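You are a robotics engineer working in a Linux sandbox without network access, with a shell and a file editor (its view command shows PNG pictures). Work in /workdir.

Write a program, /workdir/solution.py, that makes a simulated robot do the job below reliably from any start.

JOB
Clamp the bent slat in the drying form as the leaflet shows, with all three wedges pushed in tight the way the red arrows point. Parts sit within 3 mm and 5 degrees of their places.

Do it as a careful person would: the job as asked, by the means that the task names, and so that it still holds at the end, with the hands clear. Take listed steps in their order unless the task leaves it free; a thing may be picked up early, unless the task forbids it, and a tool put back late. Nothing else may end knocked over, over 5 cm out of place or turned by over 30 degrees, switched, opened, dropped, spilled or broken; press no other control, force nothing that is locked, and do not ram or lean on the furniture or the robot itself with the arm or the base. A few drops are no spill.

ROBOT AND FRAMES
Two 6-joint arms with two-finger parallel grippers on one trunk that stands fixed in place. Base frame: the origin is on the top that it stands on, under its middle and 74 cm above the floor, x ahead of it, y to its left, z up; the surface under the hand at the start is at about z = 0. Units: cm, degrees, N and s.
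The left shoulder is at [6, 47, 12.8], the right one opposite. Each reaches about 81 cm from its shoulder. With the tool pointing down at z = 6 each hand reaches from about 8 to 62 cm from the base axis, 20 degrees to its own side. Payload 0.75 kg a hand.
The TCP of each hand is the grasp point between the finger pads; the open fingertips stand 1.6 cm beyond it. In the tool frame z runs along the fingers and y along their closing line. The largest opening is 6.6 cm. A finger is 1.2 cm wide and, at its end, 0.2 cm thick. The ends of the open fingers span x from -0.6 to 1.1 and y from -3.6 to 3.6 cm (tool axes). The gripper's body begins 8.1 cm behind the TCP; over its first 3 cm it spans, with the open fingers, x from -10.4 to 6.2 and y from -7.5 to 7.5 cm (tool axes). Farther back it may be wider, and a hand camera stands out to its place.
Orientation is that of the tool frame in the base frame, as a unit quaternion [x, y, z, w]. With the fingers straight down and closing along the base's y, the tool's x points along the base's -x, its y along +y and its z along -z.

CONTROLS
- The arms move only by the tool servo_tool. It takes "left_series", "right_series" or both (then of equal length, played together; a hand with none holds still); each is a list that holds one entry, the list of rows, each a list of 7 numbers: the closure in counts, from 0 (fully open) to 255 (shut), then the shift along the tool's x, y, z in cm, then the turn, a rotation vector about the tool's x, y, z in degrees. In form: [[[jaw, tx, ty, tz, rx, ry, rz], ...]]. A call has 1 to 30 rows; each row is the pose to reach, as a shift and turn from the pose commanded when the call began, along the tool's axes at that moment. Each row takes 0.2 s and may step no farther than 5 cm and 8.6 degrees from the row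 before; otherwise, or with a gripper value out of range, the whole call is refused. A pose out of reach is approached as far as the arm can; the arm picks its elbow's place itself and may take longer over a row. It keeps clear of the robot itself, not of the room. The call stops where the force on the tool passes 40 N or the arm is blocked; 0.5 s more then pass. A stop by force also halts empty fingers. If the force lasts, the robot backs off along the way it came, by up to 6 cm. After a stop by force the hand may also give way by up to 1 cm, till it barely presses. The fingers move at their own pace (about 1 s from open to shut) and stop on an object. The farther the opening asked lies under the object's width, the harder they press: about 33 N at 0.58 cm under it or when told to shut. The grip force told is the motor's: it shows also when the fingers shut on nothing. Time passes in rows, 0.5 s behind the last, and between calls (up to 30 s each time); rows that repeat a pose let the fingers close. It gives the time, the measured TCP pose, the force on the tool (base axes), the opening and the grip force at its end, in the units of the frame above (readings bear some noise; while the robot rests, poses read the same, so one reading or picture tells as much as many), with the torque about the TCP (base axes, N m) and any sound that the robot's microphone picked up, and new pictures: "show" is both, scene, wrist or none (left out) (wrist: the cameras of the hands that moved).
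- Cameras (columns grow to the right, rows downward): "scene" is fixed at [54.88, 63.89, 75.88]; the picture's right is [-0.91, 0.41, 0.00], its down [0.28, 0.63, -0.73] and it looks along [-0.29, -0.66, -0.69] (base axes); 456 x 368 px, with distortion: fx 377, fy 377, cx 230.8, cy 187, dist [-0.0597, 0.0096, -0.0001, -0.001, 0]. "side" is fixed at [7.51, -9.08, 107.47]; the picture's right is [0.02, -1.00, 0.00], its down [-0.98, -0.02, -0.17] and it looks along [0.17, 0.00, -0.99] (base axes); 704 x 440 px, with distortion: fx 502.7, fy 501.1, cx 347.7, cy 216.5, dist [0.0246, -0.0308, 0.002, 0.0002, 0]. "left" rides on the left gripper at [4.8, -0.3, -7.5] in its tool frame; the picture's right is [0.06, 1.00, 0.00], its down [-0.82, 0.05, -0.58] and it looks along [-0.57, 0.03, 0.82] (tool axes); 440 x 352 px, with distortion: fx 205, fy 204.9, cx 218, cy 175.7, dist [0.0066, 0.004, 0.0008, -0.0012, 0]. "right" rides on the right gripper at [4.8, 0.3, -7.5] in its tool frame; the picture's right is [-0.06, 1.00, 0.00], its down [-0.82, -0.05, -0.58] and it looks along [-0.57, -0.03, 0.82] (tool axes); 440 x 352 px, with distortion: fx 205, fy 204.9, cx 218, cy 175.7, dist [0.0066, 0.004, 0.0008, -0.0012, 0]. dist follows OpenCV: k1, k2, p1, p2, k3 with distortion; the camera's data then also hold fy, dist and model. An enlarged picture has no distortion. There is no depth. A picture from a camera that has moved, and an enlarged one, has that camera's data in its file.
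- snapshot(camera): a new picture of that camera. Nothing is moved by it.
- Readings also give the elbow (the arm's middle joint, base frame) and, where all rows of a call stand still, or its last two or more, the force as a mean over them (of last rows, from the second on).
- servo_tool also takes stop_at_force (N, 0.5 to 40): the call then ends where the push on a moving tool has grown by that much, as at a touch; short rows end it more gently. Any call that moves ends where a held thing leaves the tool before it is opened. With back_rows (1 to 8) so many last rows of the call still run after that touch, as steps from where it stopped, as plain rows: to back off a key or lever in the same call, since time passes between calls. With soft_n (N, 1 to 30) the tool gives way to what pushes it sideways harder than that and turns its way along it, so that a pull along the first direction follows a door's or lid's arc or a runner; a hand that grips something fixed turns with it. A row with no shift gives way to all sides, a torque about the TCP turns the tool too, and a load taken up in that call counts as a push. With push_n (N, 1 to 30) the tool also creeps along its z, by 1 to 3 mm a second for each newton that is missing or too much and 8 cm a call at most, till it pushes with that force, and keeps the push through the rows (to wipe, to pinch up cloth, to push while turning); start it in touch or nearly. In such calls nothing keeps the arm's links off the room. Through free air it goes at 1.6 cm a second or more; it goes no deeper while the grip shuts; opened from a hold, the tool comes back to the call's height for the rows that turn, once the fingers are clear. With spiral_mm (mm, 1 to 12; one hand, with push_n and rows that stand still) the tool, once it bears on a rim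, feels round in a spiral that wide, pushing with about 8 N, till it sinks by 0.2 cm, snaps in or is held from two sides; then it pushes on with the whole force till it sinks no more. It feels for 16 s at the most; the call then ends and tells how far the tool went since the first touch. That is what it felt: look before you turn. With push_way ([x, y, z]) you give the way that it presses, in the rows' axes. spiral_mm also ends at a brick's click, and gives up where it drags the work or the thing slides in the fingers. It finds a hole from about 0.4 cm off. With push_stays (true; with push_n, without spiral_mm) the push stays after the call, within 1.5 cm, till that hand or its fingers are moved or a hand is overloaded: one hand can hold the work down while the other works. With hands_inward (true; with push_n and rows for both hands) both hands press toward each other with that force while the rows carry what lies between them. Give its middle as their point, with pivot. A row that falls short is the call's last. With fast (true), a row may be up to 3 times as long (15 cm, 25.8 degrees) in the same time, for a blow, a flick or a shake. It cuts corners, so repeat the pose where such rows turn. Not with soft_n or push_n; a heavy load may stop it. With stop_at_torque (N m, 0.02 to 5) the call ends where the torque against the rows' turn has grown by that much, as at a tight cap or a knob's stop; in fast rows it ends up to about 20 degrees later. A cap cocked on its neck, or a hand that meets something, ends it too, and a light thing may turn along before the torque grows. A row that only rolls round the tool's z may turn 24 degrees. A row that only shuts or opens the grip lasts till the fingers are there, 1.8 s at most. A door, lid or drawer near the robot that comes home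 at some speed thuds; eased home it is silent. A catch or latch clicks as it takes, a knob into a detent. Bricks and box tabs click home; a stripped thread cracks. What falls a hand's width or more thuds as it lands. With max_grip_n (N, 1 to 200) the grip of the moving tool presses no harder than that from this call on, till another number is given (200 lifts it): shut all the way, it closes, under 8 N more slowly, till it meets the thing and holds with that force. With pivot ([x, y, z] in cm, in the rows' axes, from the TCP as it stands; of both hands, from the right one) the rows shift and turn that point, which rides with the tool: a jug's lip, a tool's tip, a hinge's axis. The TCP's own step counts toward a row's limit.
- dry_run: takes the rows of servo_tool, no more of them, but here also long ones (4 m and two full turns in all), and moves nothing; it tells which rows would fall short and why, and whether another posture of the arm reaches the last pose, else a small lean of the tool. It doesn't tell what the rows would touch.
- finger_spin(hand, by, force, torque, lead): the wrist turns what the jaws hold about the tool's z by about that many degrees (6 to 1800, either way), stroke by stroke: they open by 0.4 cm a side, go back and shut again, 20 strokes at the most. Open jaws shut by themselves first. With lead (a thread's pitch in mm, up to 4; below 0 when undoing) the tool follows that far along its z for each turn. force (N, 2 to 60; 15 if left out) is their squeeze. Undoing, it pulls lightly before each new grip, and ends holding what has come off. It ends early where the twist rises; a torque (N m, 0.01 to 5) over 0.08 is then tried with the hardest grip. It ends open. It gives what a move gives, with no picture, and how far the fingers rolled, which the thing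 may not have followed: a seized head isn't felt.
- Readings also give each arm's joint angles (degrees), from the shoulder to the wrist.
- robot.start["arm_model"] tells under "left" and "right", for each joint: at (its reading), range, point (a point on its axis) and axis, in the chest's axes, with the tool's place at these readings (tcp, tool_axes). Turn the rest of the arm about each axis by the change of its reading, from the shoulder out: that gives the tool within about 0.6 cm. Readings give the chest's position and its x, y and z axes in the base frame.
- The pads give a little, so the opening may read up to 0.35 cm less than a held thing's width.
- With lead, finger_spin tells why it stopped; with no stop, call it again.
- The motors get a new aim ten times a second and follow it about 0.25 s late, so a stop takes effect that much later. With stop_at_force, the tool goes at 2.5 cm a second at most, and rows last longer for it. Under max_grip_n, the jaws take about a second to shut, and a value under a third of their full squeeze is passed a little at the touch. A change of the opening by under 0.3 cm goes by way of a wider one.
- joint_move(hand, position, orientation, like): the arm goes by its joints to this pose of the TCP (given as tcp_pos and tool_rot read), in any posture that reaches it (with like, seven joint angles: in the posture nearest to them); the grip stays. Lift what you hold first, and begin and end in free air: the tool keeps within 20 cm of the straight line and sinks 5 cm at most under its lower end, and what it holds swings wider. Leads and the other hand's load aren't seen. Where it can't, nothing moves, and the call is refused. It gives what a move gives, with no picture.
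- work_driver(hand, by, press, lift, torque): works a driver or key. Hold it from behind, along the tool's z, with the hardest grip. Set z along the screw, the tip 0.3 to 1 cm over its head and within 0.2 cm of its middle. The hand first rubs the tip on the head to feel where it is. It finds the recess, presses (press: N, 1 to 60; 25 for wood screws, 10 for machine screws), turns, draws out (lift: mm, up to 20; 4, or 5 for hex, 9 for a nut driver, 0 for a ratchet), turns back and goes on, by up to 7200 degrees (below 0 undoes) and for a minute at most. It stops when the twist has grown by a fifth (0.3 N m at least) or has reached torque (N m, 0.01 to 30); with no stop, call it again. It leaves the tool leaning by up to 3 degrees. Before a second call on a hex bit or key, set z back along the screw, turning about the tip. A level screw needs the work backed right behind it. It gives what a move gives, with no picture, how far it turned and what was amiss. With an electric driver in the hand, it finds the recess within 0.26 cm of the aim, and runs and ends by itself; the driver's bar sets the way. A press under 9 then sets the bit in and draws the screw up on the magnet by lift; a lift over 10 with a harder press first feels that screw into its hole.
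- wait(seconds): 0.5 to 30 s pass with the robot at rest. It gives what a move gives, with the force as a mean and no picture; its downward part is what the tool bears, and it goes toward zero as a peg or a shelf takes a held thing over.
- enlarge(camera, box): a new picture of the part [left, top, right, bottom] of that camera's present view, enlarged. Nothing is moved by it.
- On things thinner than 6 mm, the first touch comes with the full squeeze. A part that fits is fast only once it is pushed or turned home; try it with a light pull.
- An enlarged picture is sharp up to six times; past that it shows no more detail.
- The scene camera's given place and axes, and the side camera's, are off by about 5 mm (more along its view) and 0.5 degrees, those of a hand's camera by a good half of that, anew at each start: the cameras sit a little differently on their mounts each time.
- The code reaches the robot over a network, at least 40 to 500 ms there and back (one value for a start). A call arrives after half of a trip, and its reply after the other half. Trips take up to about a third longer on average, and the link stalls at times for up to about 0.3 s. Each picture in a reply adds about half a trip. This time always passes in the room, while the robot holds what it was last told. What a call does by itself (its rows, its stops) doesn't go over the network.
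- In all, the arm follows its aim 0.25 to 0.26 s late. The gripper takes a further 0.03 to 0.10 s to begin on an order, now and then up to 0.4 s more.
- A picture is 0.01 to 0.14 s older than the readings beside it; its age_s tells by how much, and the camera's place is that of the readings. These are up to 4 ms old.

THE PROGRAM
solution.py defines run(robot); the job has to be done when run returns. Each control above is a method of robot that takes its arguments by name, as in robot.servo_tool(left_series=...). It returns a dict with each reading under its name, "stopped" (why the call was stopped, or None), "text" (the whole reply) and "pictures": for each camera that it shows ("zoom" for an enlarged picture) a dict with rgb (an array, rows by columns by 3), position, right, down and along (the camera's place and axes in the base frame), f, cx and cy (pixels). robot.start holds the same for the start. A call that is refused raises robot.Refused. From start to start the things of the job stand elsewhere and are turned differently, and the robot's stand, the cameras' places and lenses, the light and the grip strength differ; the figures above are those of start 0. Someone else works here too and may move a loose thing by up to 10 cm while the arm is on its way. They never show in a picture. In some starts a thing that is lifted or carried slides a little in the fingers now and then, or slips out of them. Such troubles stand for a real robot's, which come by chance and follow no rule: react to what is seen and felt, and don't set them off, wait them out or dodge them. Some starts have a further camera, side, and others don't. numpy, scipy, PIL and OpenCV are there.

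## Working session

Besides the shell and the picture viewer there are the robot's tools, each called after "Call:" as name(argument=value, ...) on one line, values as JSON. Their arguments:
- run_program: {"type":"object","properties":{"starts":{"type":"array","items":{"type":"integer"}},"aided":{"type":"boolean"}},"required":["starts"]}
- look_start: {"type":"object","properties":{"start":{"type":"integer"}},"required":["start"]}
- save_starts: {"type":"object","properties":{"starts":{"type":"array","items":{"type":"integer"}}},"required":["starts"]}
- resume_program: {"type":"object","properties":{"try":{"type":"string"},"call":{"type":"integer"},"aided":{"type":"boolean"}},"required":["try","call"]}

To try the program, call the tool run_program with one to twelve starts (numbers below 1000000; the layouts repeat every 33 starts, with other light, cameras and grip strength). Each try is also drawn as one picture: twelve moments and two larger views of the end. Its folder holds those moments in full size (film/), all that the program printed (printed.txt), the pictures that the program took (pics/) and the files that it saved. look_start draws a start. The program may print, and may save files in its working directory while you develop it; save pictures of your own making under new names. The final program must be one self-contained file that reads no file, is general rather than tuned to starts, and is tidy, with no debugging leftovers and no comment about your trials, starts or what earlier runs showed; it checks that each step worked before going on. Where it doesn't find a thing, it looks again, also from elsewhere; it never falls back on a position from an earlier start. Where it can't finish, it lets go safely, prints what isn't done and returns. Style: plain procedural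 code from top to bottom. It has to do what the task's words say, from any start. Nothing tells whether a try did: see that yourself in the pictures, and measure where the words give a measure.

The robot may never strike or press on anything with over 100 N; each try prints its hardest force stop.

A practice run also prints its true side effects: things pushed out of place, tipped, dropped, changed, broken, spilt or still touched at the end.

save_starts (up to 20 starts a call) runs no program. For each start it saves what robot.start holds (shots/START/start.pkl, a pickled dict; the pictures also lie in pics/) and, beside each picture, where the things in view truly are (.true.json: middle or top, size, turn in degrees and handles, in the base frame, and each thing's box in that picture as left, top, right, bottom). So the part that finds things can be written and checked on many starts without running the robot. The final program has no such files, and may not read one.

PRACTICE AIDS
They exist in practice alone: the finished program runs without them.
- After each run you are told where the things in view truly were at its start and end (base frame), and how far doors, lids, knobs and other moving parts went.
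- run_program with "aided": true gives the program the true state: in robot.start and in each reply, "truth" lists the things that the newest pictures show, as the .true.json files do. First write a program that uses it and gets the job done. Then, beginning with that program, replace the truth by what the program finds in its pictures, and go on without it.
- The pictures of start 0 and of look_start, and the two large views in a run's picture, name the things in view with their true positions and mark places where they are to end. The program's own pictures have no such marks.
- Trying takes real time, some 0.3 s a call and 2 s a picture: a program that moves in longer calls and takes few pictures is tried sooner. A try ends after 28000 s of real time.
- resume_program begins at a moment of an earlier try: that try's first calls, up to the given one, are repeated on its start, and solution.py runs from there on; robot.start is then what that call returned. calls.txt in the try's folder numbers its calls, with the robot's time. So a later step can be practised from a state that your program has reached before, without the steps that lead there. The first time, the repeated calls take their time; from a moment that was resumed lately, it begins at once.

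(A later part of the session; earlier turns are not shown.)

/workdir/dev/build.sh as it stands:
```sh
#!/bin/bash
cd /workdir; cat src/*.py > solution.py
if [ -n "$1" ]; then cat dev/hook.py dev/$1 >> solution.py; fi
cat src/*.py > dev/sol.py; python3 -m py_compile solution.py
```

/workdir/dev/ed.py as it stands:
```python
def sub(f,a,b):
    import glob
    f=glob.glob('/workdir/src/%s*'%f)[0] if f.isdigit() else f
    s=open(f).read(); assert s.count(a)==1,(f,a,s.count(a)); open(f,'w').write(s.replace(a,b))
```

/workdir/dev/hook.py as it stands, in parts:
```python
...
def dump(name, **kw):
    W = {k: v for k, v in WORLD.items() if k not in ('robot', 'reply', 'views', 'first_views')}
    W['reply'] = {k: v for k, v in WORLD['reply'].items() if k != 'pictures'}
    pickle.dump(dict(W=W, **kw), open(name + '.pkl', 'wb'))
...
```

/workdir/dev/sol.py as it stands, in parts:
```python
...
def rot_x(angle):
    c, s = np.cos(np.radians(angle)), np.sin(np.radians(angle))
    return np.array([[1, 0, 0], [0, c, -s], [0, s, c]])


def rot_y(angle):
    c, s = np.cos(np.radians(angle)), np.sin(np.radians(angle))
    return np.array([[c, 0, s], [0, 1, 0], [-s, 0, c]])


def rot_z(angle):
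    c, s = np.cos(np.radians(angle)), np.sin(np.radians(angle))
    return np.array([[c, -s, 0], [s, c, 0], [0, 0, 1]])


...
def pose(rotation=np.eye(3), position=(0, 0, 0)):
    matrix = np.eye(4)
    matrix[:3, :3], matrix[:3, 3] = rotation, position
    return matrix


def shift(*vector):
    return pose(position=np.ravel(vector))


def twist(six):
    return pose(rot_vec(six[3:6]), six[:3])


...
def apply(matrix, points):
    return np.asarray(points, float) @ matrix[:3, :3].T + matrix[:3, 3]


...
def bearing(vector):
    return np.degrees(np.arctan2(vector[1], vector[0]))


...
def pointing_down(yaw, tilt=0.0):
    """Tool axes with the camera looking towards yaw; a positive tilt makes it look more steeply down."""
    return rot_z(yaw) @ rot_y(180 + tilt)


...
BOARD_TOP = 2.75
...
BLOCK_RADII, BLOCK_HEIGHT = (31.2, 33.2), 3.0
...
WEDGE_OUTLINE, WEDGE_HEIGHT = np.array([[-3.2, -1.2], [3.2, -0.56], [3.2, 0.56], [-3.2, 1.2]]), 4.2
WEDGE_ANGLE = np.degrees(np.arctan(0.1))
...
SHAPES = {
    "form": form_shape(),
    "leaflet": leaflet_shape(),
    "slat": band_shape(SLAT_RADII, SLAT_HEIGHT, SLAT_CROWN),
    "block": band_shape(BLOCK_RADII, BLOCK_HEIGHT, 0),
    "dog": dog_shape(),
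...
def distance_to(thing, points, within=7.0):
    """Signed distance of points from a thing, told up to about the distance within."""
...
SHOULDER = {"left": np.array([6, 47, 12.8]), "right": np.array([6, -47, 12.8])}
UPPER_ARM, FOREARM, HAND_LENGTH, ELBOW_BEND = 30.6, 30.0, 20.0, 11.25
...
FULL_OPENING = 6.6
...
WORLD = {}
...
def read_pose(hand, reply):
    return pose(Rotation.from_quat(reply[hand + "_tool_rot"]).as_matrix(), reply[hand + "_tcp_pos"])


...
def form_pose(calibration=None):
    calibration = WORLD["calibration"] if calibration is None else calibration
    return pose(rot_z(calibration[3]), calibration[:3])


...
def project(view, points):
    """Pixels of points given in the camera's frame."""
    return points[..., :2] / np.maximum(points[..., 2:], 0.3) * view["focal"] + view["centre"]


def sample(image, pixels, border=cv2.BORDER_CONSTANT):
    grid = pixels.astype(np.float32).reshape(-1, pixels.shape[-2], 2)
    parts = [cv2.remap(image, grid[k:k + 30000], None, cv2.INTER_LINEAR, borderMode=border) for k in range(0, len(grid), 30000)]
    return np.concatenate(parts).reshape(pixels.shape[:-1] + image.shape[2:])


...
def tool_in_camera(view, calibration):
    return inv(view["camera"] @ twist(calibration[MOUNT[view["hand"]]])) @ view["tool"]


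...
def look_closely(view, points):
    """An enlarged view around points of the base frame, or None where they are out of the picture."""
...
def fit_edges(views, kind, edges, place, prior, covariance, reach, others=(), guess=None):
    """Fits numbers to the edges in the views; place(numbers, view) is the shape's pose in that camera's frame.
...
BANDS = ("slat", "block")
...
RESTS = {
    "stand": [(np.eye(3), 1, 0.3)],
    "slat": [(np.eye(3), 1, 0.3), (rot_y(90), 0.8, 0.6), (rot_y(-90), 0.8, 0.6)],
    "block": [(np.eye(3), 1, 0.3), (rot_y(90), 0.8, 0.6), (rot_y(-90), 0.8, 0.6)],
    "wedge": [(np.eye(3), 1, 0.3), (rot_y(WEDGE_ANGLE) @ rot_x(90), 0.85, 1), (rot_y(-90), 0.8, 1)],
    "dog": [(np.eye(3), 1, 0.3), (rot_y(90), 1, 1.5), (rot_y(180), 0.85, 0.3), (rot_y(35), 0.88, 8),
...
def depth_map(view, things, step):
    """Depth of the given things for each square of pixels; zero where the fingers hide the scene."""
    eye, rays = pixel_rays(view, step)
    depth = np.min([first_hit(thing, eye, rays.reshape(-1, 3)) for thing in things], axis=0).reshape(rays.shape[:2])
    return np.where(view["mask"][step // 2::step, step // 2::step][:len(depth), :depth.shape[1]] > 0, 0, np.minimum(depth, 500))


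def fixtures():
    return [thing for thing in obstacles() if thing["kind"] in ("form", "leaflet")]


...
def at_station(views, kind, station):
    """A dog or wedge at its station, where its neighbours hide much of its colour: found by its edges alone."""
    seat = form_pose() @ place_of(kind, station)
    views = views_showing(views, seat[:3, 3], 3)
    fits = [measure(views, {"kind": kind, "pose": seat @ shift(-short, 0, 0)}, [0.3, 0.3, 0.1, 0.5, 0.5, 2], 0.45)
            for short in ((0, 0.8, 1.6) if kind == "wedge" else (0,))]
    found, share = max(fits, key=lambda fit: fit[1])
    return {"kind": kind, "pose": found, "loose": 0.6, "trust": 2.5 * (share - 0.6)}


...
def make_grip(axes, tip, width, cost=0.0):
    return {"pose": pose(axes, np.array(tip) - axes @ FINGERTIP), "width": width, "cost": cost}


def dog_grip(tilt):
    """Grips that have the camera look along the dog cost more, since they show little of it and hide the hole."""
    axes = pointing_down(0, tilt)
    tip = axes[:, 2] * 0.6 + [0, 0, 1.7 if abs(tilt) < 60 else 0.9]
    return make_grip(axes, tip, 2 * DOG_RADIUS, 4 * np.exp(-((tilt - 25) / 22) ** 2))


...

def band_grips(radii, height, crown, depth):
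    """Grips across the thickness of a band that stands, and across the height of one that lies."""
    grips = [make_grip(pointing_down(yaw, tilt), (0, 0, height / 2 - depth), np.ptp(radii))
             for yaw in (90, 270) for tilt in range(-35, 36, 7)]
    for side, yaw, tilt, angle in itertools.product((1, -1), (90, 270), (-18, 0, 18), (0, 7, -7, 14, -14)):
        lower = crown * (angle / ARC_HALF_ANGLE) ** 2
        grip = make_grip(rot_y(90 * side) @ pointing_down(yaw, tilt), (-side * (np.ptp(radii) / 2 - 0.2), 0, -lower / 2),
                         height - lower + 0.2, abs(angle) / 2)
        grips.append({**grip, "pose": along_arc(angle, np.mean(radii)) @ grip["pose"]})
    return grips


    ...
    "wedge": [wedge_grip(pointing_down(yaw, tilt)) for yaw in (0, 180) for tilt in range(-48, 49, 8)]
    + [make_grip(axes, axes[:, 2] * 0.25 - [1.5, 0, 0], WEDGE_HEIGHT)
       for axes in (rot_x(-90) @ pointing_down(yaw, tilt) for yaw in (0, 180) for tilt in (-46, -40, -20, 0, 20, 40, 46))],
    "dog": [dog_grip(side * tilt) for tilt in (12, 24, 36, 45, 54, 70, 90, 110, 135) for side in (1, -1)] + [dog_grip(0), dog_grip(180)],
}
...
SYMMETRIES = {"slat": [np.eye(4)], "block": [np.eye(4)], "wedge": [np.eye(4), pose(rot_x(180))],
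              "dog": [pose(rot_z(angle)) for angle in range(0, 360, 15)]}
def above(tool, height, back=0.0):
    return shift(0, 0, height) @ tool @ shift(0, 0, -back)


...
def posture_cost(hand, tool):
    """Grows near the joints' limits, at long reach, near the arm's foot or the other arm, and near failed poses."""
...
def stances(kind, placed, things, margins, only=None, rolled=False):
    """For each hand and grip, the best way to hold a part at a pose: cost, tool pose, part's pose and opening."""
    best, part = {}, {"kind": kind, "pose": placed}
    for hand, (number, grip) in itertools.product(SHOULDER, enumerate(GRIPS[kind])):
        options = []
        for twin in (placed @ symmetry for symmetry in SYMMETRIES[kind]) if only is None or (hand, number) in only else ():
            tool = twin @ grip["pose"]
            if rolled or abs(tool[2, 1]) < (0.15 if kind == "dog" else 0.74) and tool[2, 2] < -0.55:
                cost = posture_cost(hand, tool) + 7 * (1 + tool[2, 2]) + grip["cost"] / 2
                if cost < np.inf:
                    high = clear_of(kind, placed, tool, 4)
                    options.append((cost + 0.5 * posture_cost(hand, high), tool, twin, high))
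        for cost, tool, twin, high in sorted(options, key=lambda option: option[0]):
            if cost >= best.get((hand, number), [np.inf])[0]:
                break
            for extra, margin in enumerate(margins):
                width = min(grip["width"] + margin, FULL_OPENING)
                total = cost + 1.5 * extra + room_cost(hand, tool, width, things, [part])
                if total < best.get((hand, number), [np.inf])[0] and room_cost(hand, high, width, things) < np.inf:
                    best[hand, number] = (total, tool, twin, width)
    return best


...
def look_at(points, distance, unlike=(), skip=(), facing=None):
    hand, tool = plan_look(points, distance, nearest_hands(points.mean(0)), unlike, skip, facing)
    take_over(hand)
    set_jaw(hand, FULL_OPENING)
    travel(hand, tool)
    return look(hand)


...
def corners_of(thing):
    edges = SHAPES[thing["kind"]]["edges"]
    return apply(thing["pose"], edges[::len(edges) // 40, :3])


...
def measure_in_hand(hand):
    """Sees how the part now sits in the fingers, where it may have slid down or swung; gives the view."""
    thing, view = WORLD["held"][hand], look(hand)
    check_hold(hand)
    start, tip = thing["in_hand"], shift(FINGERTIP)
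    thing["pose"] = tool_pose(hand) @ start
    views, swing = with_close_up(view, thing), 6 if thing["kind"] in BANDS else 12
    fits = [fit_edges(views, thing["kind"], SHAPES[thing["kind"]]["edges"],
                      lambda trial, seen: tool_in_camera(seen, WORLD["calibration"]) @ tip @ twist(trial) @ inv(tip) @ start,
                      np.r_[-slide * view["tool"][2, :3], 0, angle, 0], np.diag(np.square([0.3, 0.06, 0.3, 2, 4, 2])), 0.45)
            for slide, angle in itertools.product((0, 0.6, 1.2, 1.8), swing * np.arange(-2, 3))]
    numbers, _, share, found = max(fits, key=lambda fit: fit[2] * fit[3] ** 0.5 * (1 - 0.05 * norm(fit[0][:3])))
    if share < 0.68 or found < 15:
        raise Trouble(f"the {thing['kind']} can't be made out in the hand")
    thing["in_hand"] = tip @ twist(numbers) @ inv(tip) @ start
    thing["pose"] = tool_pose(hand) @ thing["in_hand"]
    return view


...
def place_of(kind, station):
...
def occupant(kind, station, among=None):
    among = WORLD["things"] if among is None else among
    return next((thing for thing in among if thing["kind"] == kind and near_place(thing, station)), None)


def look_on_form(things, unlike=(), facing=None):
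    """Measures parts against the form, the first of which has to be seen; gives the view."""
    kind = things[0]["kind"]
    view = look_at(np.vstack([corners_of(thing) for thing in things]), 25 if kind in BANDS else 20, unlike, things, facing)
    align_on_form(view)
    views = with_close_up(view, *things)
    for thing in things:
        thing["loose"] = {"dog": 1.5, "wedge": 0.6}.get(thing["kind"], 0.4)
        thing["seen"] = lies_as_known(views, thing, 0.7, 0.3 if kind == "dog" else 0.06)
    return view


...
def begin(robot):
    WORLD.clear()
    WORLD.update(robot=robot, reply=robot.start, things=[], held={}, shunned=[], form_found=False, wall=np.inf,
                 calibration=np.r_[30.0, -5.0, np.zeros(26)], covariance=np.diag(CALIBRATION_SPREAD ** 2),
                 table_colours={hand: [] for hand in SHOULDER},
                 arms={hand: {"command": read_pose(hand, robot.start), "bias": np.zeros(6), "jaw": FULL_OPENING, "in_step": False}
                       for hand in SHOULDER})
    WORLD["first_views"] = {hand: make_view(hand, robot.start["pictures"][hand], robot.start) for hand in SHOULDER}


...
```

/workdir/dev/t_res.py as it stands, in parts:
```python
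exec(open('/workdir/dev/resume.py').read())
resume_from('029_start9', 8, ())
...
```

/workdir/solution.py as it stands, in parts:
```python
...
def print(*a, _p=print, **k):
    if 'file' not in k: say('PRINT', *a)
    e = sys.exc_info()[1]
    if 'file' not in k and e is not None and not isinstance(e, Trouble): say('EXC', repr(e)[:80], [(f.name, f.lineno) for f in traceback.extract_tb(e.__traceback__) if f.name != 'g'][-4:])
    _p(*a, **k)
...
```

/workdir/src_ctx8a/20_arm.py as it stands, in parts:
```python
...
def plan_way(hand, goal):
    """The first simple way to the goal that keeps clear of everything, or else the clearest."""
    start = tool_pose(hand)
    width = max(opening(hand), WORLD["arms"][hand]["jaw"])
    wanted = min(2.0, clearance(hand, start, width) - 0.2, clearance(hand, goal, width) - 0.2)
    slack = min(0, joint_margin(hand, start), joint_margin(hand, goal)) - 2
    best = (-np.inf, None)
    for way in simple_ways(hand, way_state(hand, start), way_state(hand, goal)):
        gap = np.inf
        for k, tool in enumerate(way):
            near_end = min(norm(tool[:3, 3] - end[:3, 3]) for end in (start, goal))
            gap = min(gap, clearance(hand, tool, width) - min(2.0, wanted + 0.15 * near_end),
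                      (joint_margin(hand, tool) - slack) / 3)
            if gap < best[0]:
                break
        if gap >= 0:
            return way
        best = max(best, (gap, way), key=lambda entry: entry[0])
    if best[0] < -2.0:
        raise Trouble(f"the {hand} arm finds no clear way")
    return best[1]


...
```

```bash
cd /workdir; dev/build.sh; sed -n 1,135p solution.py; awk 'length>125' solution.py | wc -l; awk 'length>135' solution.py | wc -l; python3 - <<'EOF'
import ast,re
s=open('/workdir/solution.py').read(); t=ast.parse(s)
names=[n.name for n in t.body if isinstance(n,(ast.FunctionDef,ast.ClassDef))]
for n in t.body:
    if isinstance(n,ast.Assign):
        for x in ast.walk(n.targets[0]):
            if isinstance(x,ast.Name): names.append(x.id)
    if isinstance(n,(ast.Import,ast.ImportFrom)): names+=[a.asname or a.name for a in n.names]
print('unused',[n for n in names if len(re.findall(r'\b'+n+r'\b',s))<2])
for f in ast.walk(t):
    if isinstance(f,ast.FunctionDef):
        st={x.id for x in ast.walk(f) if isinstance(x,ast.Name) and isinstance(x.ctx,ast.Store)}|{a.arg for a in f.args.args}
        ld={x.id for x in ast.walk(f) if isinstance(x,ast.Name) and isinstance(x.ctx,ast.Load)}
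        u=st-ld-{'_'}
        if u: print(f.name,u)
EOF
```

```text
"""Clamps the bent slat in the drying form, in the leaflet's order: slat, curved block, three dogs, three wedges.

The hand cameras find the form, which also serves to calibrate both arms, and then the loose parts. Each part is
measured before it is gripped, again in the hand, and once more in its place. Poses are 4 x 4 matrices in the true
base frame; units are cm, degrees and N.
"""
import itertools

import cv2
import numpy as np
from numpy.linalg import inv, norm
from scipy.ndimage import gaussian_filter1d
from scipy.spatial.transform import Rotation


class Trouble(Exception):
    """A step can't be finished; the text says what is amiss."""


# ---------------------------------------------------------------- poses

def rot_x(angle):
    c, s = np.cos(np.radians(angle)), np.sin(np.radians(angle))
    return np.array([[1, 0, 0], [0, c, -s], [0, s, c]])


def rot_y(angle):
    c, s = np.cos(np.radians(angle)), np.sin(np.radians(angle))
    return np.array([[c, 0, s], [0, 1, 0], [-s, 0, c]])


def rot_z(angle):
    c, s = np.cos(np.radians(angle)), np.sin(np.radians(angle))
    return np.array([[c, -s, 0], [s, c, 0], [0, 0, 1]])


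def rot_vec(vector):
    return cv2.Rodrigues(np.radians(np.array(vector, float)))[0]


def pose(rotation=np.eye(3), position=(0, 0, 0)):
    matrix = np.eye(4)
    matrix[:3, :3], matrix[:3, 3] = rotation, position
    return matrix


def shift(*vector):
    return pose(position=np.ravel(vector))


def twist(six):
    return pose(rot_vec(six[3:6]), six[:3])


def untwist(matrix):
    return np.r_[matrix[:3, 3], Rotation.from_matrix(matrix[:3, :3]).as_rotvec(degrees=True)]


def apply(matrix, points):
    return np.asarray(points, float) @ matrix[:3, :3].T + matrix[:3, 3]


def unit(vectors):
    return vectors / (norm(vectors, axis=-1, keepdims=True) + 1e-12)


def bearing(vector):
    return np.degrees(np.arctan2(vector[1], vector[0]))


def wrap(angle):
    return (angle + 180) % 360 - 180


def pointing_down(yaw, tilt=0.0):
    """Tool axes with the camera looking towards yaw; a positive tilt makes it look more steeply down."""
    return rot_z(yaw) @ rot_y(180 + tilt)


# ---------------------------------------------------------------- shapes
# A solid is an upright prism: (outline counter-clockwise, bottom, top).
# A row of edges is: point, direction, and the normals of the two faces that meet there.
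# A row of skin is: point, normal, area.

BOARD_TOP = 2.75
ARC_CENTRE = 30.6
ARC_HALF_ANGLE = 27.05
SLAT_RADII, SLAT_HEIGHT, SLAT_CROWN = (30.0, 31.2), 4.9, 1.22
BLOCK_RADII, BLOCK_HEIGHT = (31.2, 33.2), 3.0
STATIONS = (17.9, 0.0, -17.9)
HOLES = np.array([[-3.81, 11.41], [-5.66, 0.25], [-3.98, -10.93]])
DOG_RADIUS, DOG_LENGTH, PIN_LENGTH = 1.2, 7.6, 2.0
DOG_PROFILE = [(0, 0), (0.57, 0), (0.79, 0.28), (0.79, PIN_LENGTH), (DOG_RADIUS, PIN_LENGTH), (DOG_RADIUS, 7.2),
               (0.88, DOG_LENGTH), (0, DOG_LENGTH)]
WEDGE_OUTLINE, WEDGE_HEIGHT = np.array([[-3.2, -1.2], [3.2, -0.56], [3.2, 0.56], [-3.2, 1.2]]), 4.2
WEDGE_ANGLE = np.degrees(np.arctan(0.1))
SHEET_HALF_WIDTH, SHEET_LENGTH, SHEET_LEAN, LEAFLET_DEPTH = 21.0, 29.7, 27.0, 19.3


def rectangle(x0, x1, y0, y1):
    return np.array([[x0, y0], [x1, y0], [x1, y1], [x0, y1]], float)


def circle(centre, radius, corners=12):
    angles = np.linspace(0, 2 * np.pi, corners, endpoint=False)
    return np.array(centre) + radius * np.c_[np.cos(angles), np.sin(angles)]


def arc(centre_x, radius, half_angle, pieces=18):
    angles = np.radians(np.linspace(-half_angle, half_angle, pieces + 1))
    return np.c_[centre_x - radius * np.cos(angles), -radius * np.sin(angles)]


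def station_frame(angle, radius, height=0.0):
    """A frame on the form's arc, with x along the red arrows and y away from the former."""
    return shift(ARC_CENTRE, 0, height) @ pose(rot_z(90 - angle)) @ shift(0, radius, 0)


def prism_edges(outline, bottom, top, spacing=0.5):
    """Edges of a prism; with no bottom, those of a mark drawn at the height top."""
    sides = np.roll(outline, -1, 0) - outline
    along = np.c_[unit(sides), np.zeros(len(sides))]
    out = along @ rot_z(90)
    rows = []
    for k, side in enumerate(sides):
        count = max(1, round(norm(side) / spacing))
        for point in outline[k] + np.outer((np.arange(count) + 0.5) / count, side):
            rows.append([*point, top, *along[k], 0, 0, 1, *(out[k] if bottom is not None else (0, 0, -1))])
            if bottom is not None:
                rows.append([*point, bottom, *along[k], 0, 0, -1, *out[k]])
        if bottom is not None and along[k] @ along[k - 1] < 0.9:
            for z in np.arange(bottom + spacing / 2, top, spacing):
                rows.append([*outline[k], z, 0, 0, 1, *out[k - 1], *out[k]])
    return np.array(rows)

28
3
unused []
plan_way {'k'}
```

```bash
cd /workdir && sed -i 's/        for k, tool in enumerate(way):/        for tool in way:/' src/20_arm.py; which black autopep8 yapf ruff 2>/dev/null; awk 'length>120 {print FILENAME":"FNR": "$0}' src/*.py | sed 's/^src\/\(..\)[a-z_]*.py/\1/'
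```

```text
10:276:         near = ((points > np.r_[outline.min(0), bottom] - within) & (points < np.r_[outline.max(0), top] + within)).all(1)
20:35:     upper = np.arctan2(out, wrist[2]) - np.arccos(min(1, (UPPER_ARM ** 2 + far ** 2 - FOREARM ** 2) / (2 * UPPER_ARM * far)))
20:39:     return np.array([heading, upper, fore - upper, bearing(rest[:, 2]), np.degrees(np.arccos(np.clip(rest[2, 2], -1, 1))),
20:128:     spots = np.array([[0, 0, -2, 4], [0, 4, -7, 4.5], [0, -4, -7, 4.5], [-7, 0, -11, 4.5], [2, 0, -9, 4.5], [0, 0, -15, 4.5]])
20:149:     """How far each joint's command must lie off it to bear the arm's weight, and how much farther to overcome friction."""
20:185:             line = [a @ twist(untwist(inv(a) @ b) * share) for a, b in zip(played, played[1:]) for share in np.linspace(0, 1, 5)]
20:202:                 hand=hand, position=command[:3, 3].tolist(), orientation=Rotation.from_matrix(command[:3, :3]).as_quat().tolist(),
20:300:     lengths = np.maximum((norm(steps[:, :3], axis=1) + 0.35 * norm(steps[:, 4:], axis=1)) / 4.2, norm(steps[:, 3:], axis=1) / 7.5)
30:14:     parts = [cv2.remap(image, grid[k:k + 30000], None, cv2.INTER_LINEAR, borderMode=border) for k in range(0, len(grid), 30000)]
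30:162:         np.r_[WORLD["calibration"], np.zeros(6)], covariance, reach, others, None if guess is None else np.r_[guess, np.zeros(6)])
30:210:         guesses = [np.r_[guess, WORLD["calibration"][4:]] for guess in form_guesses(view, np.array(around), spread, turn)]
30:212:     fits = [recalibrate(view, "form", SHAPES["form"]["edges"], lambda trial: inv(camera_pose(view, trial)) @ form_pose(trial),
40:36: LEANINGS = {kind: [(rot_x(pitch) @ rot_y(roll), 1, 4) for pitch in (-9, 9) for roll in (-90, -55, -20, 20, 55, 90)] for kind in BANDS}
40:59:     return np.where(view["mask"][step // 2::step, step // 2::step][:len(depth), :depth.shape[1]] > 0, 0, np.minimum(depth, 500))
40:91:         form, view["depth"] = (cv2.resize(np.float32(depth_map(view, things, 3)), light.shape[::-1], interpolation=cv2.INTER_NEAREST)
40:192:         poses = set_down(kind, np.array([pose(turn, spot - turn @ anchor) for turn in turns for anchor in ANCHORS[kind]]))
40:260:     found, share = fits[np.argmax([fit[1] + merit / thing["merit"] + 0.04 * fit[0][2, 2] for fit, merit in zip(fits, merits)])]
40:271:         steps = np.array([norm(down * np.cos(angle) - along * np.sin(angle), axis=2) for angle in np.radians(range(0, 180, 15))])
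40:280:     grid = apply(form_pose(), np.dstack([*np.meshgrid(xs * cell, ys * cell), np.full((len(ys), len(xs)), BOARD_TOP + BLOCK_HEIGHT)]))
40:281:     taken = np.min([distance_to(thing, grid.reshape(-1, 3) - [0, 0, 1.5], 0.1) for thing in fixtures() + known], axis=0) < -0.25
40:290:         guesses.append((merit.max(), pose(rot_z(yaw + WORLD["calibration"][3]), grid[row + 80, column + 80] - [0, 0, BLOCK_HEIGHT / 2])))
40:293:     fits = [(found, share * all(distance_to(thing, apply(found, ANCHORS["block"])).min() > 0.3 for thing in fixtures() + known))
40:315:         if not occupant(kind, station, known) and norm((form_pose() @ place_of(kind, station))[:2, 3] - around[:2]) < radius:
40:323:                 leant = max((examine(views, kind, spot, others, [rest]) for rest in LEANINGS[kind]), key=lambda fit: fit["trust"])
40:341:         tried = best + np.array(list(itertools.product(*(np.arange(-span, span + 0.01, step) for span, step in zip(spans, steps)))))
40:346:             a, b = (sample(image, project(view, np.float32(rim) @ placed[:, :3, :3].transpose(0, 2, 1) + placed[:, None, :3, 3]))
50:30:         grip = make_grip(rot_y(90 * side) @ pointing_down(yaw, tilt), (-side * (np.ptp(radii) / 2 - 0.2), 0, -lower / 2),
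50:41:        for axes in (rot_x(-90) @ pointing_down(yaw, tilt) for yaw in (0, 180) for tilt in (-46, -40, -20, 0, 20, 40, 46))],
50:42:     "dog": [dog_grip(side * tilt) for tilt in (12, 24, 36, 45, 54, 70, 90, 110, 135) for side in (1, -1)] + [dog_grip(0), dog_grip(180)],
50:55:     """The most upward direction in which the fingers slide off a part; straight up unless the hand is rolled a little."""
50:79:     failed = sum(side == hand and norm(untwist(inv(other) @ tool) / [9, 9, 9, 25, 25, 25]) < 1 for side, other in WORLD["shunned"])
50:97:         for twin in (placed @ symmetry for symmetry in SYMMETRIES[kind]) if only is None or (hand, number) in only else ():
50:141:     rests = [np.eye(3)] if upright else {"dog": [rot_y(90)], "wedge": [rest[0] for rest in RESTS["wedge"]]}.get(kind, [np.eye(3)])
50:196:     for hand, (yaw, lead), more, lean in itertools.product(hands, ((180, 16), (0, 25), (90, 29), (270, 29)), (0, 8), (0, -15, 15, -30, 30)):
50:201:         cost = sum(posture_cost(hand, end) for end in (stroke[0], stroke[-1], above(stroke[0], 5))) / 2 + 7 * (1 + tool[2, 2])
50:220:             if min(distance_to(other, corners_of(thing) + length * direction + [0, 0, 0.4]).min() for other in things) < -0.2:
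50:242:     yaws, tilts = (range(0, 360, 20), (-20, 0, 18)) if facing is None else (facing + np.array([-7, 0, 7]), (-24, -14, -4))
60:10:                "wedge": [shift(1.4, 0, 0), shift(-1.4, 0, 0)] + [pose(rot_z(180 + k * WEDGE_ANGLE)) for k in (0, 2, -2)]}
60:42:     return [other for other in WORLD["things"] if other is not thing and not any(other is held for held in WORLD["held"].values())]
60:64:     return [kind for kind, count in NEEDED.items() for _ in range(count - sum(thing["kind"] == kind for thing in WORLD["things"]))]
60:119:     close = None if things[0]["kind"] in BANDS else look_closely(view, np.vstack([corners_of(thing) for thing in things]))
60:188:                       lambda trial, seen: tool_in_camera(seen, WORLD["calibration"]) @ tip @ twist(trial) @ inv(tip) @ start,
60:189:                       np.r_[-slide * view["tool"][2, :3], 0, angle, 0], np.diag(np.square([0.3, 0.06, 0.3, 2, 4, 2])), 0.45)
90:58:     view = look_at(np.vstack([corners_of(thing) for thing in things]), 25 if kind in BANDS else 20, unlike, things, facing)
90:80:     loose = [thing for thing in WORLD["things"] if thing["kind"] == kind and not any(near_place(thing, k) for k in range(3))]
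90:222:                  arms={hand: {"command": read_pose(hand, robot.start), "bias": np.zeros(6), "jaw": FULL_OPENING, "in_step": False}
90:280:         print("not done:", ", ".join(kind if station is None else f"{kind} {station + 1}" for kind, station in left_to_do))
```

```bash
cd /workdir && cat > /tmp/e.py <<'EOF'
import sys; sys.path.insert(0,'/workdir/dev')
from ed import sub
sub('20','"""How far each joint\'s command must lie off it to bear the arm\'s weight, and how much farther to overcome friction."""','"""How far each joint\'s command must lead it to bear the arm\'s weight, and how much more to overcome friction."""')
sub('50','"""The most upward direction in which the fingers slide off a part; straight up unless the hand is rolled a little."""','"""The most upward direction in which the fingers slide off a part: straight up but for a hand rolled a little."""')
sub('20','''    upper = np.arctan2(out, wrist[2]) - np.arccos(min(1, (UPPER_ARM ** 2 + far ** 2 - FOREARM ** 2) / (2 * UPPER_ARM * far)))
''','''    cosine = (UPPER_ARM ** 2 + far ** 2 - FOREARM ** 2) / (2 * UPPER_ARM * far)
    upper = np.arctan2(out, wrist[2]) - np.arccos(min(1, cosine))
''')
sub('20','''    return np.array([heading, upper, fore - upper, bearing(rest[:, 2]), np.degrees(np.arccos(np.clip(rest[2, 2], -1, 1))),
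                     bearing([-rest[2, 0], rest[2, 1]])])''','''    pitch = np.degrees(np.arccos(np.clip(rest[2, 2], -1, 1)))
    return np.array([heading, upper, fore - upper, bearing(rest[:, 2]), pitch, bearing([-rest[2, 0], rest[2, 1]])])''')
sub('20','''                hand=hand, position=command[:3, 3].tolist(), orientation=Rotation.from_matrix(command[:3, :3]).as_quat().tolist(),
                like=list(WORLD["reply"][hand + "_joint angles"]))''','''                hand=hand, position=command[:3, 3].tolist(), like=list(WORLD["reply"][hand + "_joint angles"]),
                orientation=Rotation.from_matrix(command[:3, :3]).as_quat().tolist())''')
sub('40','''    return np.where(view["mask"][step // 2::step, step // 2::step][:len(depth), :depth.shape[1]] > 0, 0, np.minimum(depth, 500))''','''    hidden = view["mask"][step // 2::step, step // 2::step][:len(depth), :depth.shape[1]] > 0
    return np.where(hidden, 0, np.minimum(depth, 500))''')
sub('40','''        form, view["depth"] = (cv2.resize(np.float32(depth_map(view, things, 3)), light.shape[::-1], interpolation=cv2.INTER_NEAREST)
                               for things in (fixtures()[:1], fixtures()))''','''        depths = [np.float32(depth_map(view, things, 3)) for things in (fixtures()[:1], fixtures())]
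        form, view["depth"] = (cv2.resize(depth, light.shape[::-1], interpolation=cv2.INTER_NEAREST) for depth in depths)''')
sub('40','''    found, share = fits[np.argmax([fit[1] + merit / thing["merit"] + 0.04 * fit[0][2, 2] for fit, merit in zip(fits, merits)])]''','''    scores = [share + merit / thing["merit"] + 0.04 * found[2, 2] for (found, share), merit in zip(fits, merits)]
    found, share = fits[np.argmax(scores)]''')
sub('40','''    grid = apply(form_pose(), np.dstack([*np.meshgrid(xs * cell, ys * cell), np.full((len(ys), len(xs)), BOARD_TOP + BLOCK_HEIGHT)]))
    taken = np.min([distance_to(thing, grid.reshape(-1, 3) - [0, 0, 1.5], 0.1) for thing in fixtures() + known], axis=0) < -0.25
''','''    heights, others = np.full((len(ys), len(xs)), BOARD_TOP + BLOCK_HEIGHT), fixtures() + known
    grid = apply(form_pose(), np.dstack([*np.meshgrid(xs * cell, ys * cell), heights]))
    taken = np.min([distance_to(thing, grid.reshape(-1, 3) - [0, 0, 1.5], 0.1) for thing in others], axis=0) < -0.25
''')
sub('40','''        guesses.append((merit.max(), pose(rot_z(yaw + WORLD["calibration"][3]), grid[row + 80, column + 80] - [0, 0, BLOCK_HEIGHT / 2])))''','''        middle = grid[row + 80, column + 80] - [0, 0, BLOCK_HEIGHT / 2]
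        guesses.append((merit.max(), pose(rot_z(yaw + WORLD["calibration"][3]), middle)))''')
sub('40','''for thing in fixtures() + known))
''','''for thing in others))
''')
sub('40','''        if not occupant(kind, station, known) and norm((form_pose() @ place_of(kind, station))[:2, 3] - around[:2]) < radius:''','''        seat = form_pose() @ place_of(kind, station)
        if not occupant(kind, station, known) and norm(seat[:2, 3] - around[:2]) < radius:''')
sub('40','''        tried = best + np.array(list(itertools.product(*(np.arange(-span, span + 0.01, step) for span, step in zip(spans, steps)))))''','''        offsets = [np.arange(-span, span + 0.01, step) for span, step in zip(spans, steps)]
        tried = best + np.array(list(itertools.product(*offsets)))''')
sub('40','''            a, b = (sample(image, project(view, np.float32(rim) @ placed[:, :3, :3].transpose(0, 2, 1) + placed[:, None, :3, 3]))
                    for rim in (inner, outer))''','''            axes, origins = placed[:, :3, :3].transpose(0, 2, 1), placed[:, None, :3, 3]
            a, b = (sample(image, project(view, np.float32(rim) @ axes + origins)) for rim in (inner, outer))''')
sub('50','''        grip = make_grip(rot_y(90 * side) @ pointing_down(yaw, tilt), (-side * (np.ptp(radii) / 2 - 0.2), 0, -lower / 2),
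                         height - lower + 0.2, abs(angle) / 2)''','''        tip = (-side * (np.ptp(radii) / 2 - 0.2), 0, -lower / 2)
        grip = make_grip(rot_y(90 * side) @ pointing_down(yaw, tilt), tip, height - lower + 0.2, abs(angle) / 2)''')
sub('50','''    + [make_grip(axes, axes[:, 2] * 0.25 - [1.5, 0, 0], WEDGE_HEIGHT)
       for axes in (rot_x(-90) @ pointing_down(yaw, tilt) for yaw in (0, 180) for tilt in (-46, -40, -20, 0, 20, 40, 46))],
    "dog": [dog_grip(side * tilt) for tilt in (12, 24, 36, 45, 54, 70, 90, 110, 135) for side in (1, -1)] + [dog_grip(0), dog_grip(180)],''','''    + [flat_wedge_grip(pointing_down(yaw, tilt)) for yaw in (0, 180) for tilt in (-46, -40, -20, 0, 20, 40, 46)],
    "dog": [dog_grip(side * tilt) for tilt in (12, 24, 36, 45, 54, 70, 90, 110, 135) for side in (1, -1)]
    + [dog_grip(0), dog_grip(180)],''')
sub('50','''def band_grips(''','''def flat_wedge_grip(axes):
    """Across the height of a wedge that lies on its side."""
    axes = rot_x(-90) @ axes
    return make_grip(axes, axes[:, 2] * 0.25 - [1.5, 0, 0], WEDGE_HEIGHT)


def band_grips(''')
sub('50','''        options = []
        for twin in (placed @ symmetry for symmetry in SYMMETRIES[kind]) if only is None or (hand, number) in only else ():
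''','''        if only is not None and (hand, number) not in only:
            continue
        options = []
        for twin in (placed @ symmetry for symmetry in SYMMETRIES[kind]):
''')
sub('50','''    rests = [np.eye(3)] if upright else {"dog": [rot_y(90)], "wedge": [rest[0] for rest in RESTS["wedge"]]}.get(kind, [np.eye(3)])
''','''    fallen = {"dog": [rot_y(90)], "wedge": [axes for axes, _, _ in RESTS["wedge"]]}
    rests = [np.eye(3)] if upright or kind in BANDS else fallen[kind]
''')
sub('50','''    for hand, (yaw, lead), more, lean in itertools.product(hands, ((180, 16), (0, 25), (90, 29), (270, 29)), (0, 8), (0, -15, 15, -30, 30)):''','''    sides = ((180, 16), (0, 25), (90, 29), (270, 29))
    for hand, (yaw, lead), more, lean in itertools.product(hands, sides, (0, 8), (0, -15, 15, -30, 30)):''')
sub('50','''        cost = sum(posture_cost(hand, end) for end in (stroke[0], stroke[-1], above(stroke[0], 5))) / 2 + 7 * (1 + tool[2, 2])''','''        ends = (stroke[0], stroke[-1], above(stroke[0], 5))
        cost = sum(posture_cost(hand, end) for end in ends) / 2 + 7 * (1 + tool[2, 2])''')
sub('50','''            if min(distance_to(other, corners_of(thing) + length * direction + [0, 0, 0.4]).min() for other in things) < -0.2:''','''            corners = corners_of(thing) + length * direction + [0, 0, 0.4]
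            if min(distance_to(other, corners).min() for other in things) < -0.2:''')
sub('50','''    yaws, tilts = (range(0, 360, 20), (-20, 0, 18)) if facing is None else (facing + np.array([-7, 0, 7]), (-24, -14, -4))''','''    yaws = range(0, 360, 20) if facing is None else facing + np.array([-7, 0, 7])
    tilts = (-20, 0, 18) if facing is None else (-24, -14, -4)''')
sub('60','''"wedge": [shift(1.4, 0, 0), shift(-1.4, 0, 0)] + [pose(rot_z(180 + k * WEDGE_ANGLE)) for k in (0, 2, -2)]}''','''"wedge": [shift(x, 0, 0) for x in (1.4, -1.4)]
               + [pose(rot_z(180 + k * WEDGE_ANGLE)) for k in (0, 2, -2)]}''')
sub('60','''    close = None if things[0]["kind"] in BANDS else look_closely(view, np.vstack([corners_of(thing) for thing in things]))
    return [close or view]''','''    if things[0]["kind"] in BANDS:
        return [view]
    return [look_closely(view, np.vstack([corners_of(thing) for thing in things])) or view]''')
sub('60','''    fits = [fit_edges(views, thing["kind"], SHAPES[thing["kind"]]["edges"],
                      lambda trial, seen: tool_in_camera(seen, WORLD["calibration"]) @ tip @ twist(trial) @ inv(tip) @ start,
                      np.r_[-slide * view["tool"][2, :3], 0, angle, 0], np.diag(np.square([0.3, 0.06, 0.3, 2, 4, 2])), 0.45)
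''','''
    def place(trial, seen):
        return tool_in_camera(seen, WORLD["calibration"]) @ tip @ twist(trial) @ inv(tip) @ start

    edges, covariance = SHAPES[thing["kind"]]["edges"], np.diag(np.square([0.3, 0.06, 0.3, 2, 4, 2]))
    fits = [fit_edges(views, thing["kind"], edges, place, np.r_[-slide * view["tool"][2, :3], 0, angle, 0], covariance, 0.45)
''')
sub('90','''    kind = things[0]["kind"]
    view = look_at(np.vstack([corners_of(thing) for thing in things]), 25 if kind in BANDS else 20, unlike, things, facing)''','''    kind, corners = things[0]["kind"], np.vstack([corners_of(thing) for thing in things])
    view = look_at(corners, 25 if kind in BANDS else 20, unlike, things, facing)''')
sub('90','''    WORLD.update(robot=robot, reply=robot.start, things=[], held={}, shunned=[], form_found=False, wall=np.inf,''','''    arms = {hand: {"command": read_pose(hand, robot.start), "bias": np.zeros(6), "jaw": FULL_OPENING, "in_step": False}
            for hand in SHOULDER}
    WORLD.update(robot=robot, reply=robot.start, arms=arms, things=[], held={}, shunned=[], form_found=False, wall=np.inf,''')
sub('90','''                 table_colours={hand: [] for hand in SHOULDER},
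                 arms={hand: {"command": read_pose(hand, robot.start), "bias": np.zeros(6), "jaw": FULL_OPENING, "in_step": False}
                       for hand in SHOULDER})''','''                 table_colours={hand: [] for hand in SHOULDER})''')
sub('90','''        print("not done:", ", ".join(kind if station is None else f"{kind} {station + 1}" for kind, station in left_to_do))''','''        names = [kind if station is None else f"{kind} {station + 1}" for kind, station in left_to_do]
        print("not done:", ", ".join(names))''')
EOF
python3 /tmp/e.py
cat > dev/wrap.py <<'EOF'
import glob,ast,tokenize,io,re
for f in sorted(glob.glob('/workdir/src/*.py')):
    s0=s=open(f).read()
    while True:
        L=s.split('\n'); long=[i for i,l in enumerate(L) if len(l)>120]; done=True
        toks=list(tokenize.generate_tokens(io.StringIO(s).readline))
        for i in long:
            stack=[]; opts=[]
            for a,b in zip(toks,toks[1:]):
                if a.string in '([{' and a.type==tokenize.OP: stack.append((a.end[1],a.start[0]))
                if a.string in ')]}' and a.type==tokenize.OP: stack.pop()
                if b.start[0]==i+1 and a.end[0]==i+1 and stack and b.start[1]>a.end[1] and a.end[1]<=120:
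                    ind=stack[-1][0]
                    if stack[-1][1]!=i+1 and L[stack[-1][1]-1].rstrip().endswith('('): ind=len(L[i])-len(L[i].lstrip())
                    rank={'for':0,'if':0.3,'and':0.6,'or':0.6,'&':0.8,'+':0.9}.get(b.string, 0.5 if a.string==',' else None)
                    if rank is not None and ind+len(L[i])-b.start[1]<=120 and b.start[1]>45: opts.append((len(stack)+rank-b.start[1]/1000,a.end[1],b.start[1],ind))
            if opts:
                _,e,st,ind=min(opts); L[i:i+1]=[L[i][:e],' '*ind+L[i][st:]]; s='\n'.join(L); done=False; break
            else: print('LEFT',f[-14:],i+1,L[i].strip()[:60])
        if done: break
    assert ast.dump(ast.parse(s))==ast.dump(ast.parse(s0)); open(f,'w').write(s)
EOF
cp -r src /tmp/src_prewrap; python3 dev/wrap.py | sort -u; diff -r /tmp/src_prewrap src | grep '^>' | cut -c1-124
```

```text
>         near = ((points > np.r_[outline.min(0), bottom] - within)
>                 & (points < np.r_[outline.max(0), top] + within)).all(1)
>     spots = np.array([[0, 0, -2, 4], [0, 4, -7, 4.5], [0, -4, -7, 4.5], [-7, 0, -11, 4.5], [2, 0, -9, 4.5],
>                       [0, 0, -15, 4.5]])
>             line = [a @ twist(untwist(inv(a) @ b) * share) for a, b in zip(played, played[1:])
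>                     for share in np.linspace(0, 1, 5)]
>     lengths = np.maximum((norm(steps[:, :3], axis=1) + 0.35 * norm(steps[:, 4:], axis=1)) / 4.2,
>                          norm(steps[:, 3:], axis=1) / 7.5)
>     parts = [cv2.remap(image, grid[k:k + 30000], None, cv2.INTER_LINEAR, borderMode=border)
>              for k in range(0, len(grid), 30000)]
>         np.r_[WORLD["calibration"], np.zeros(6)], covariance, reach, others, None
>         if guess is None else np.r_[guess, np.zeros(6)])
>         guesses = [np.r_[guess, WORLD["calibration"][4:]]
>                    for guess in form_guesses(view, np.array(around), spread, turn)]
>     fits = [recalibrate(view, "form", SHAPES["form"]["edges"],
>                         lambda trial: inv(camera_pose(view, trial)) @ form_pose(trial),
> LEANINGS = {kind: [(rot_x(pitch) @ rot_y(roll), 1, 4) for pitch in (-9, 9) for roll in (-90, -55, -20, 20, 55, 90)]
>             for kind in BANDS}
>         form, view["depth"] = (cv2.resize(depth, light.shape[::-1], interpolation=cv2.INTER_NEAREST)
>                                for depth in depths)
>         poses = set_down(kind, np.array([pose(turn, spot - turn @ anchor) for turn in turns
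>                                          for anchor in ANCHORS[kind]]))
>         steps = np.array([norm(down * np.cos(angle) - along * np.sin(angle), axis=2)
>                           for angle in np.radians(range(0, 180, 15))])
>                 leant = max((examine(views, kind, spot, others, [rest]) for rest in LEANINGS[kind]),
>                             key=lambda fit: fit["trust"])
>     failed = sum(side == hand and norm(untwist(inv(other) @ tool) / [9, 9, 9, 25, 25, 25]) < 1
>                  for side, other in WORLD["shunned"])
>     return [other for other in WORLD["things"]
>             if other is not thing and not any(other is held for held in WORLD["held"].values())]
>     return [kind for kind, count in NEEDED.items()
>             for _ in range(count - sum(thing["kind"] == kind for thing in WORLD["things"]))]
>     fits = [fit_edges(views, thing["kind"], edges, place, np.r_[-slide * view["tool"][2, :3], 0, angle, 0], covariance,
>                       0.45)
>     loose = [thing for thing in WORLD["things"]
>              if thing["kind"] == kind and not any(near_place(thing, k) for k in range(3))]
>     WORLD.update(robot=robot, reply=robot.start, arms=arms, things=[], held={}, shunned=[], form_found=False,
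>                  wall=np.inf,
```

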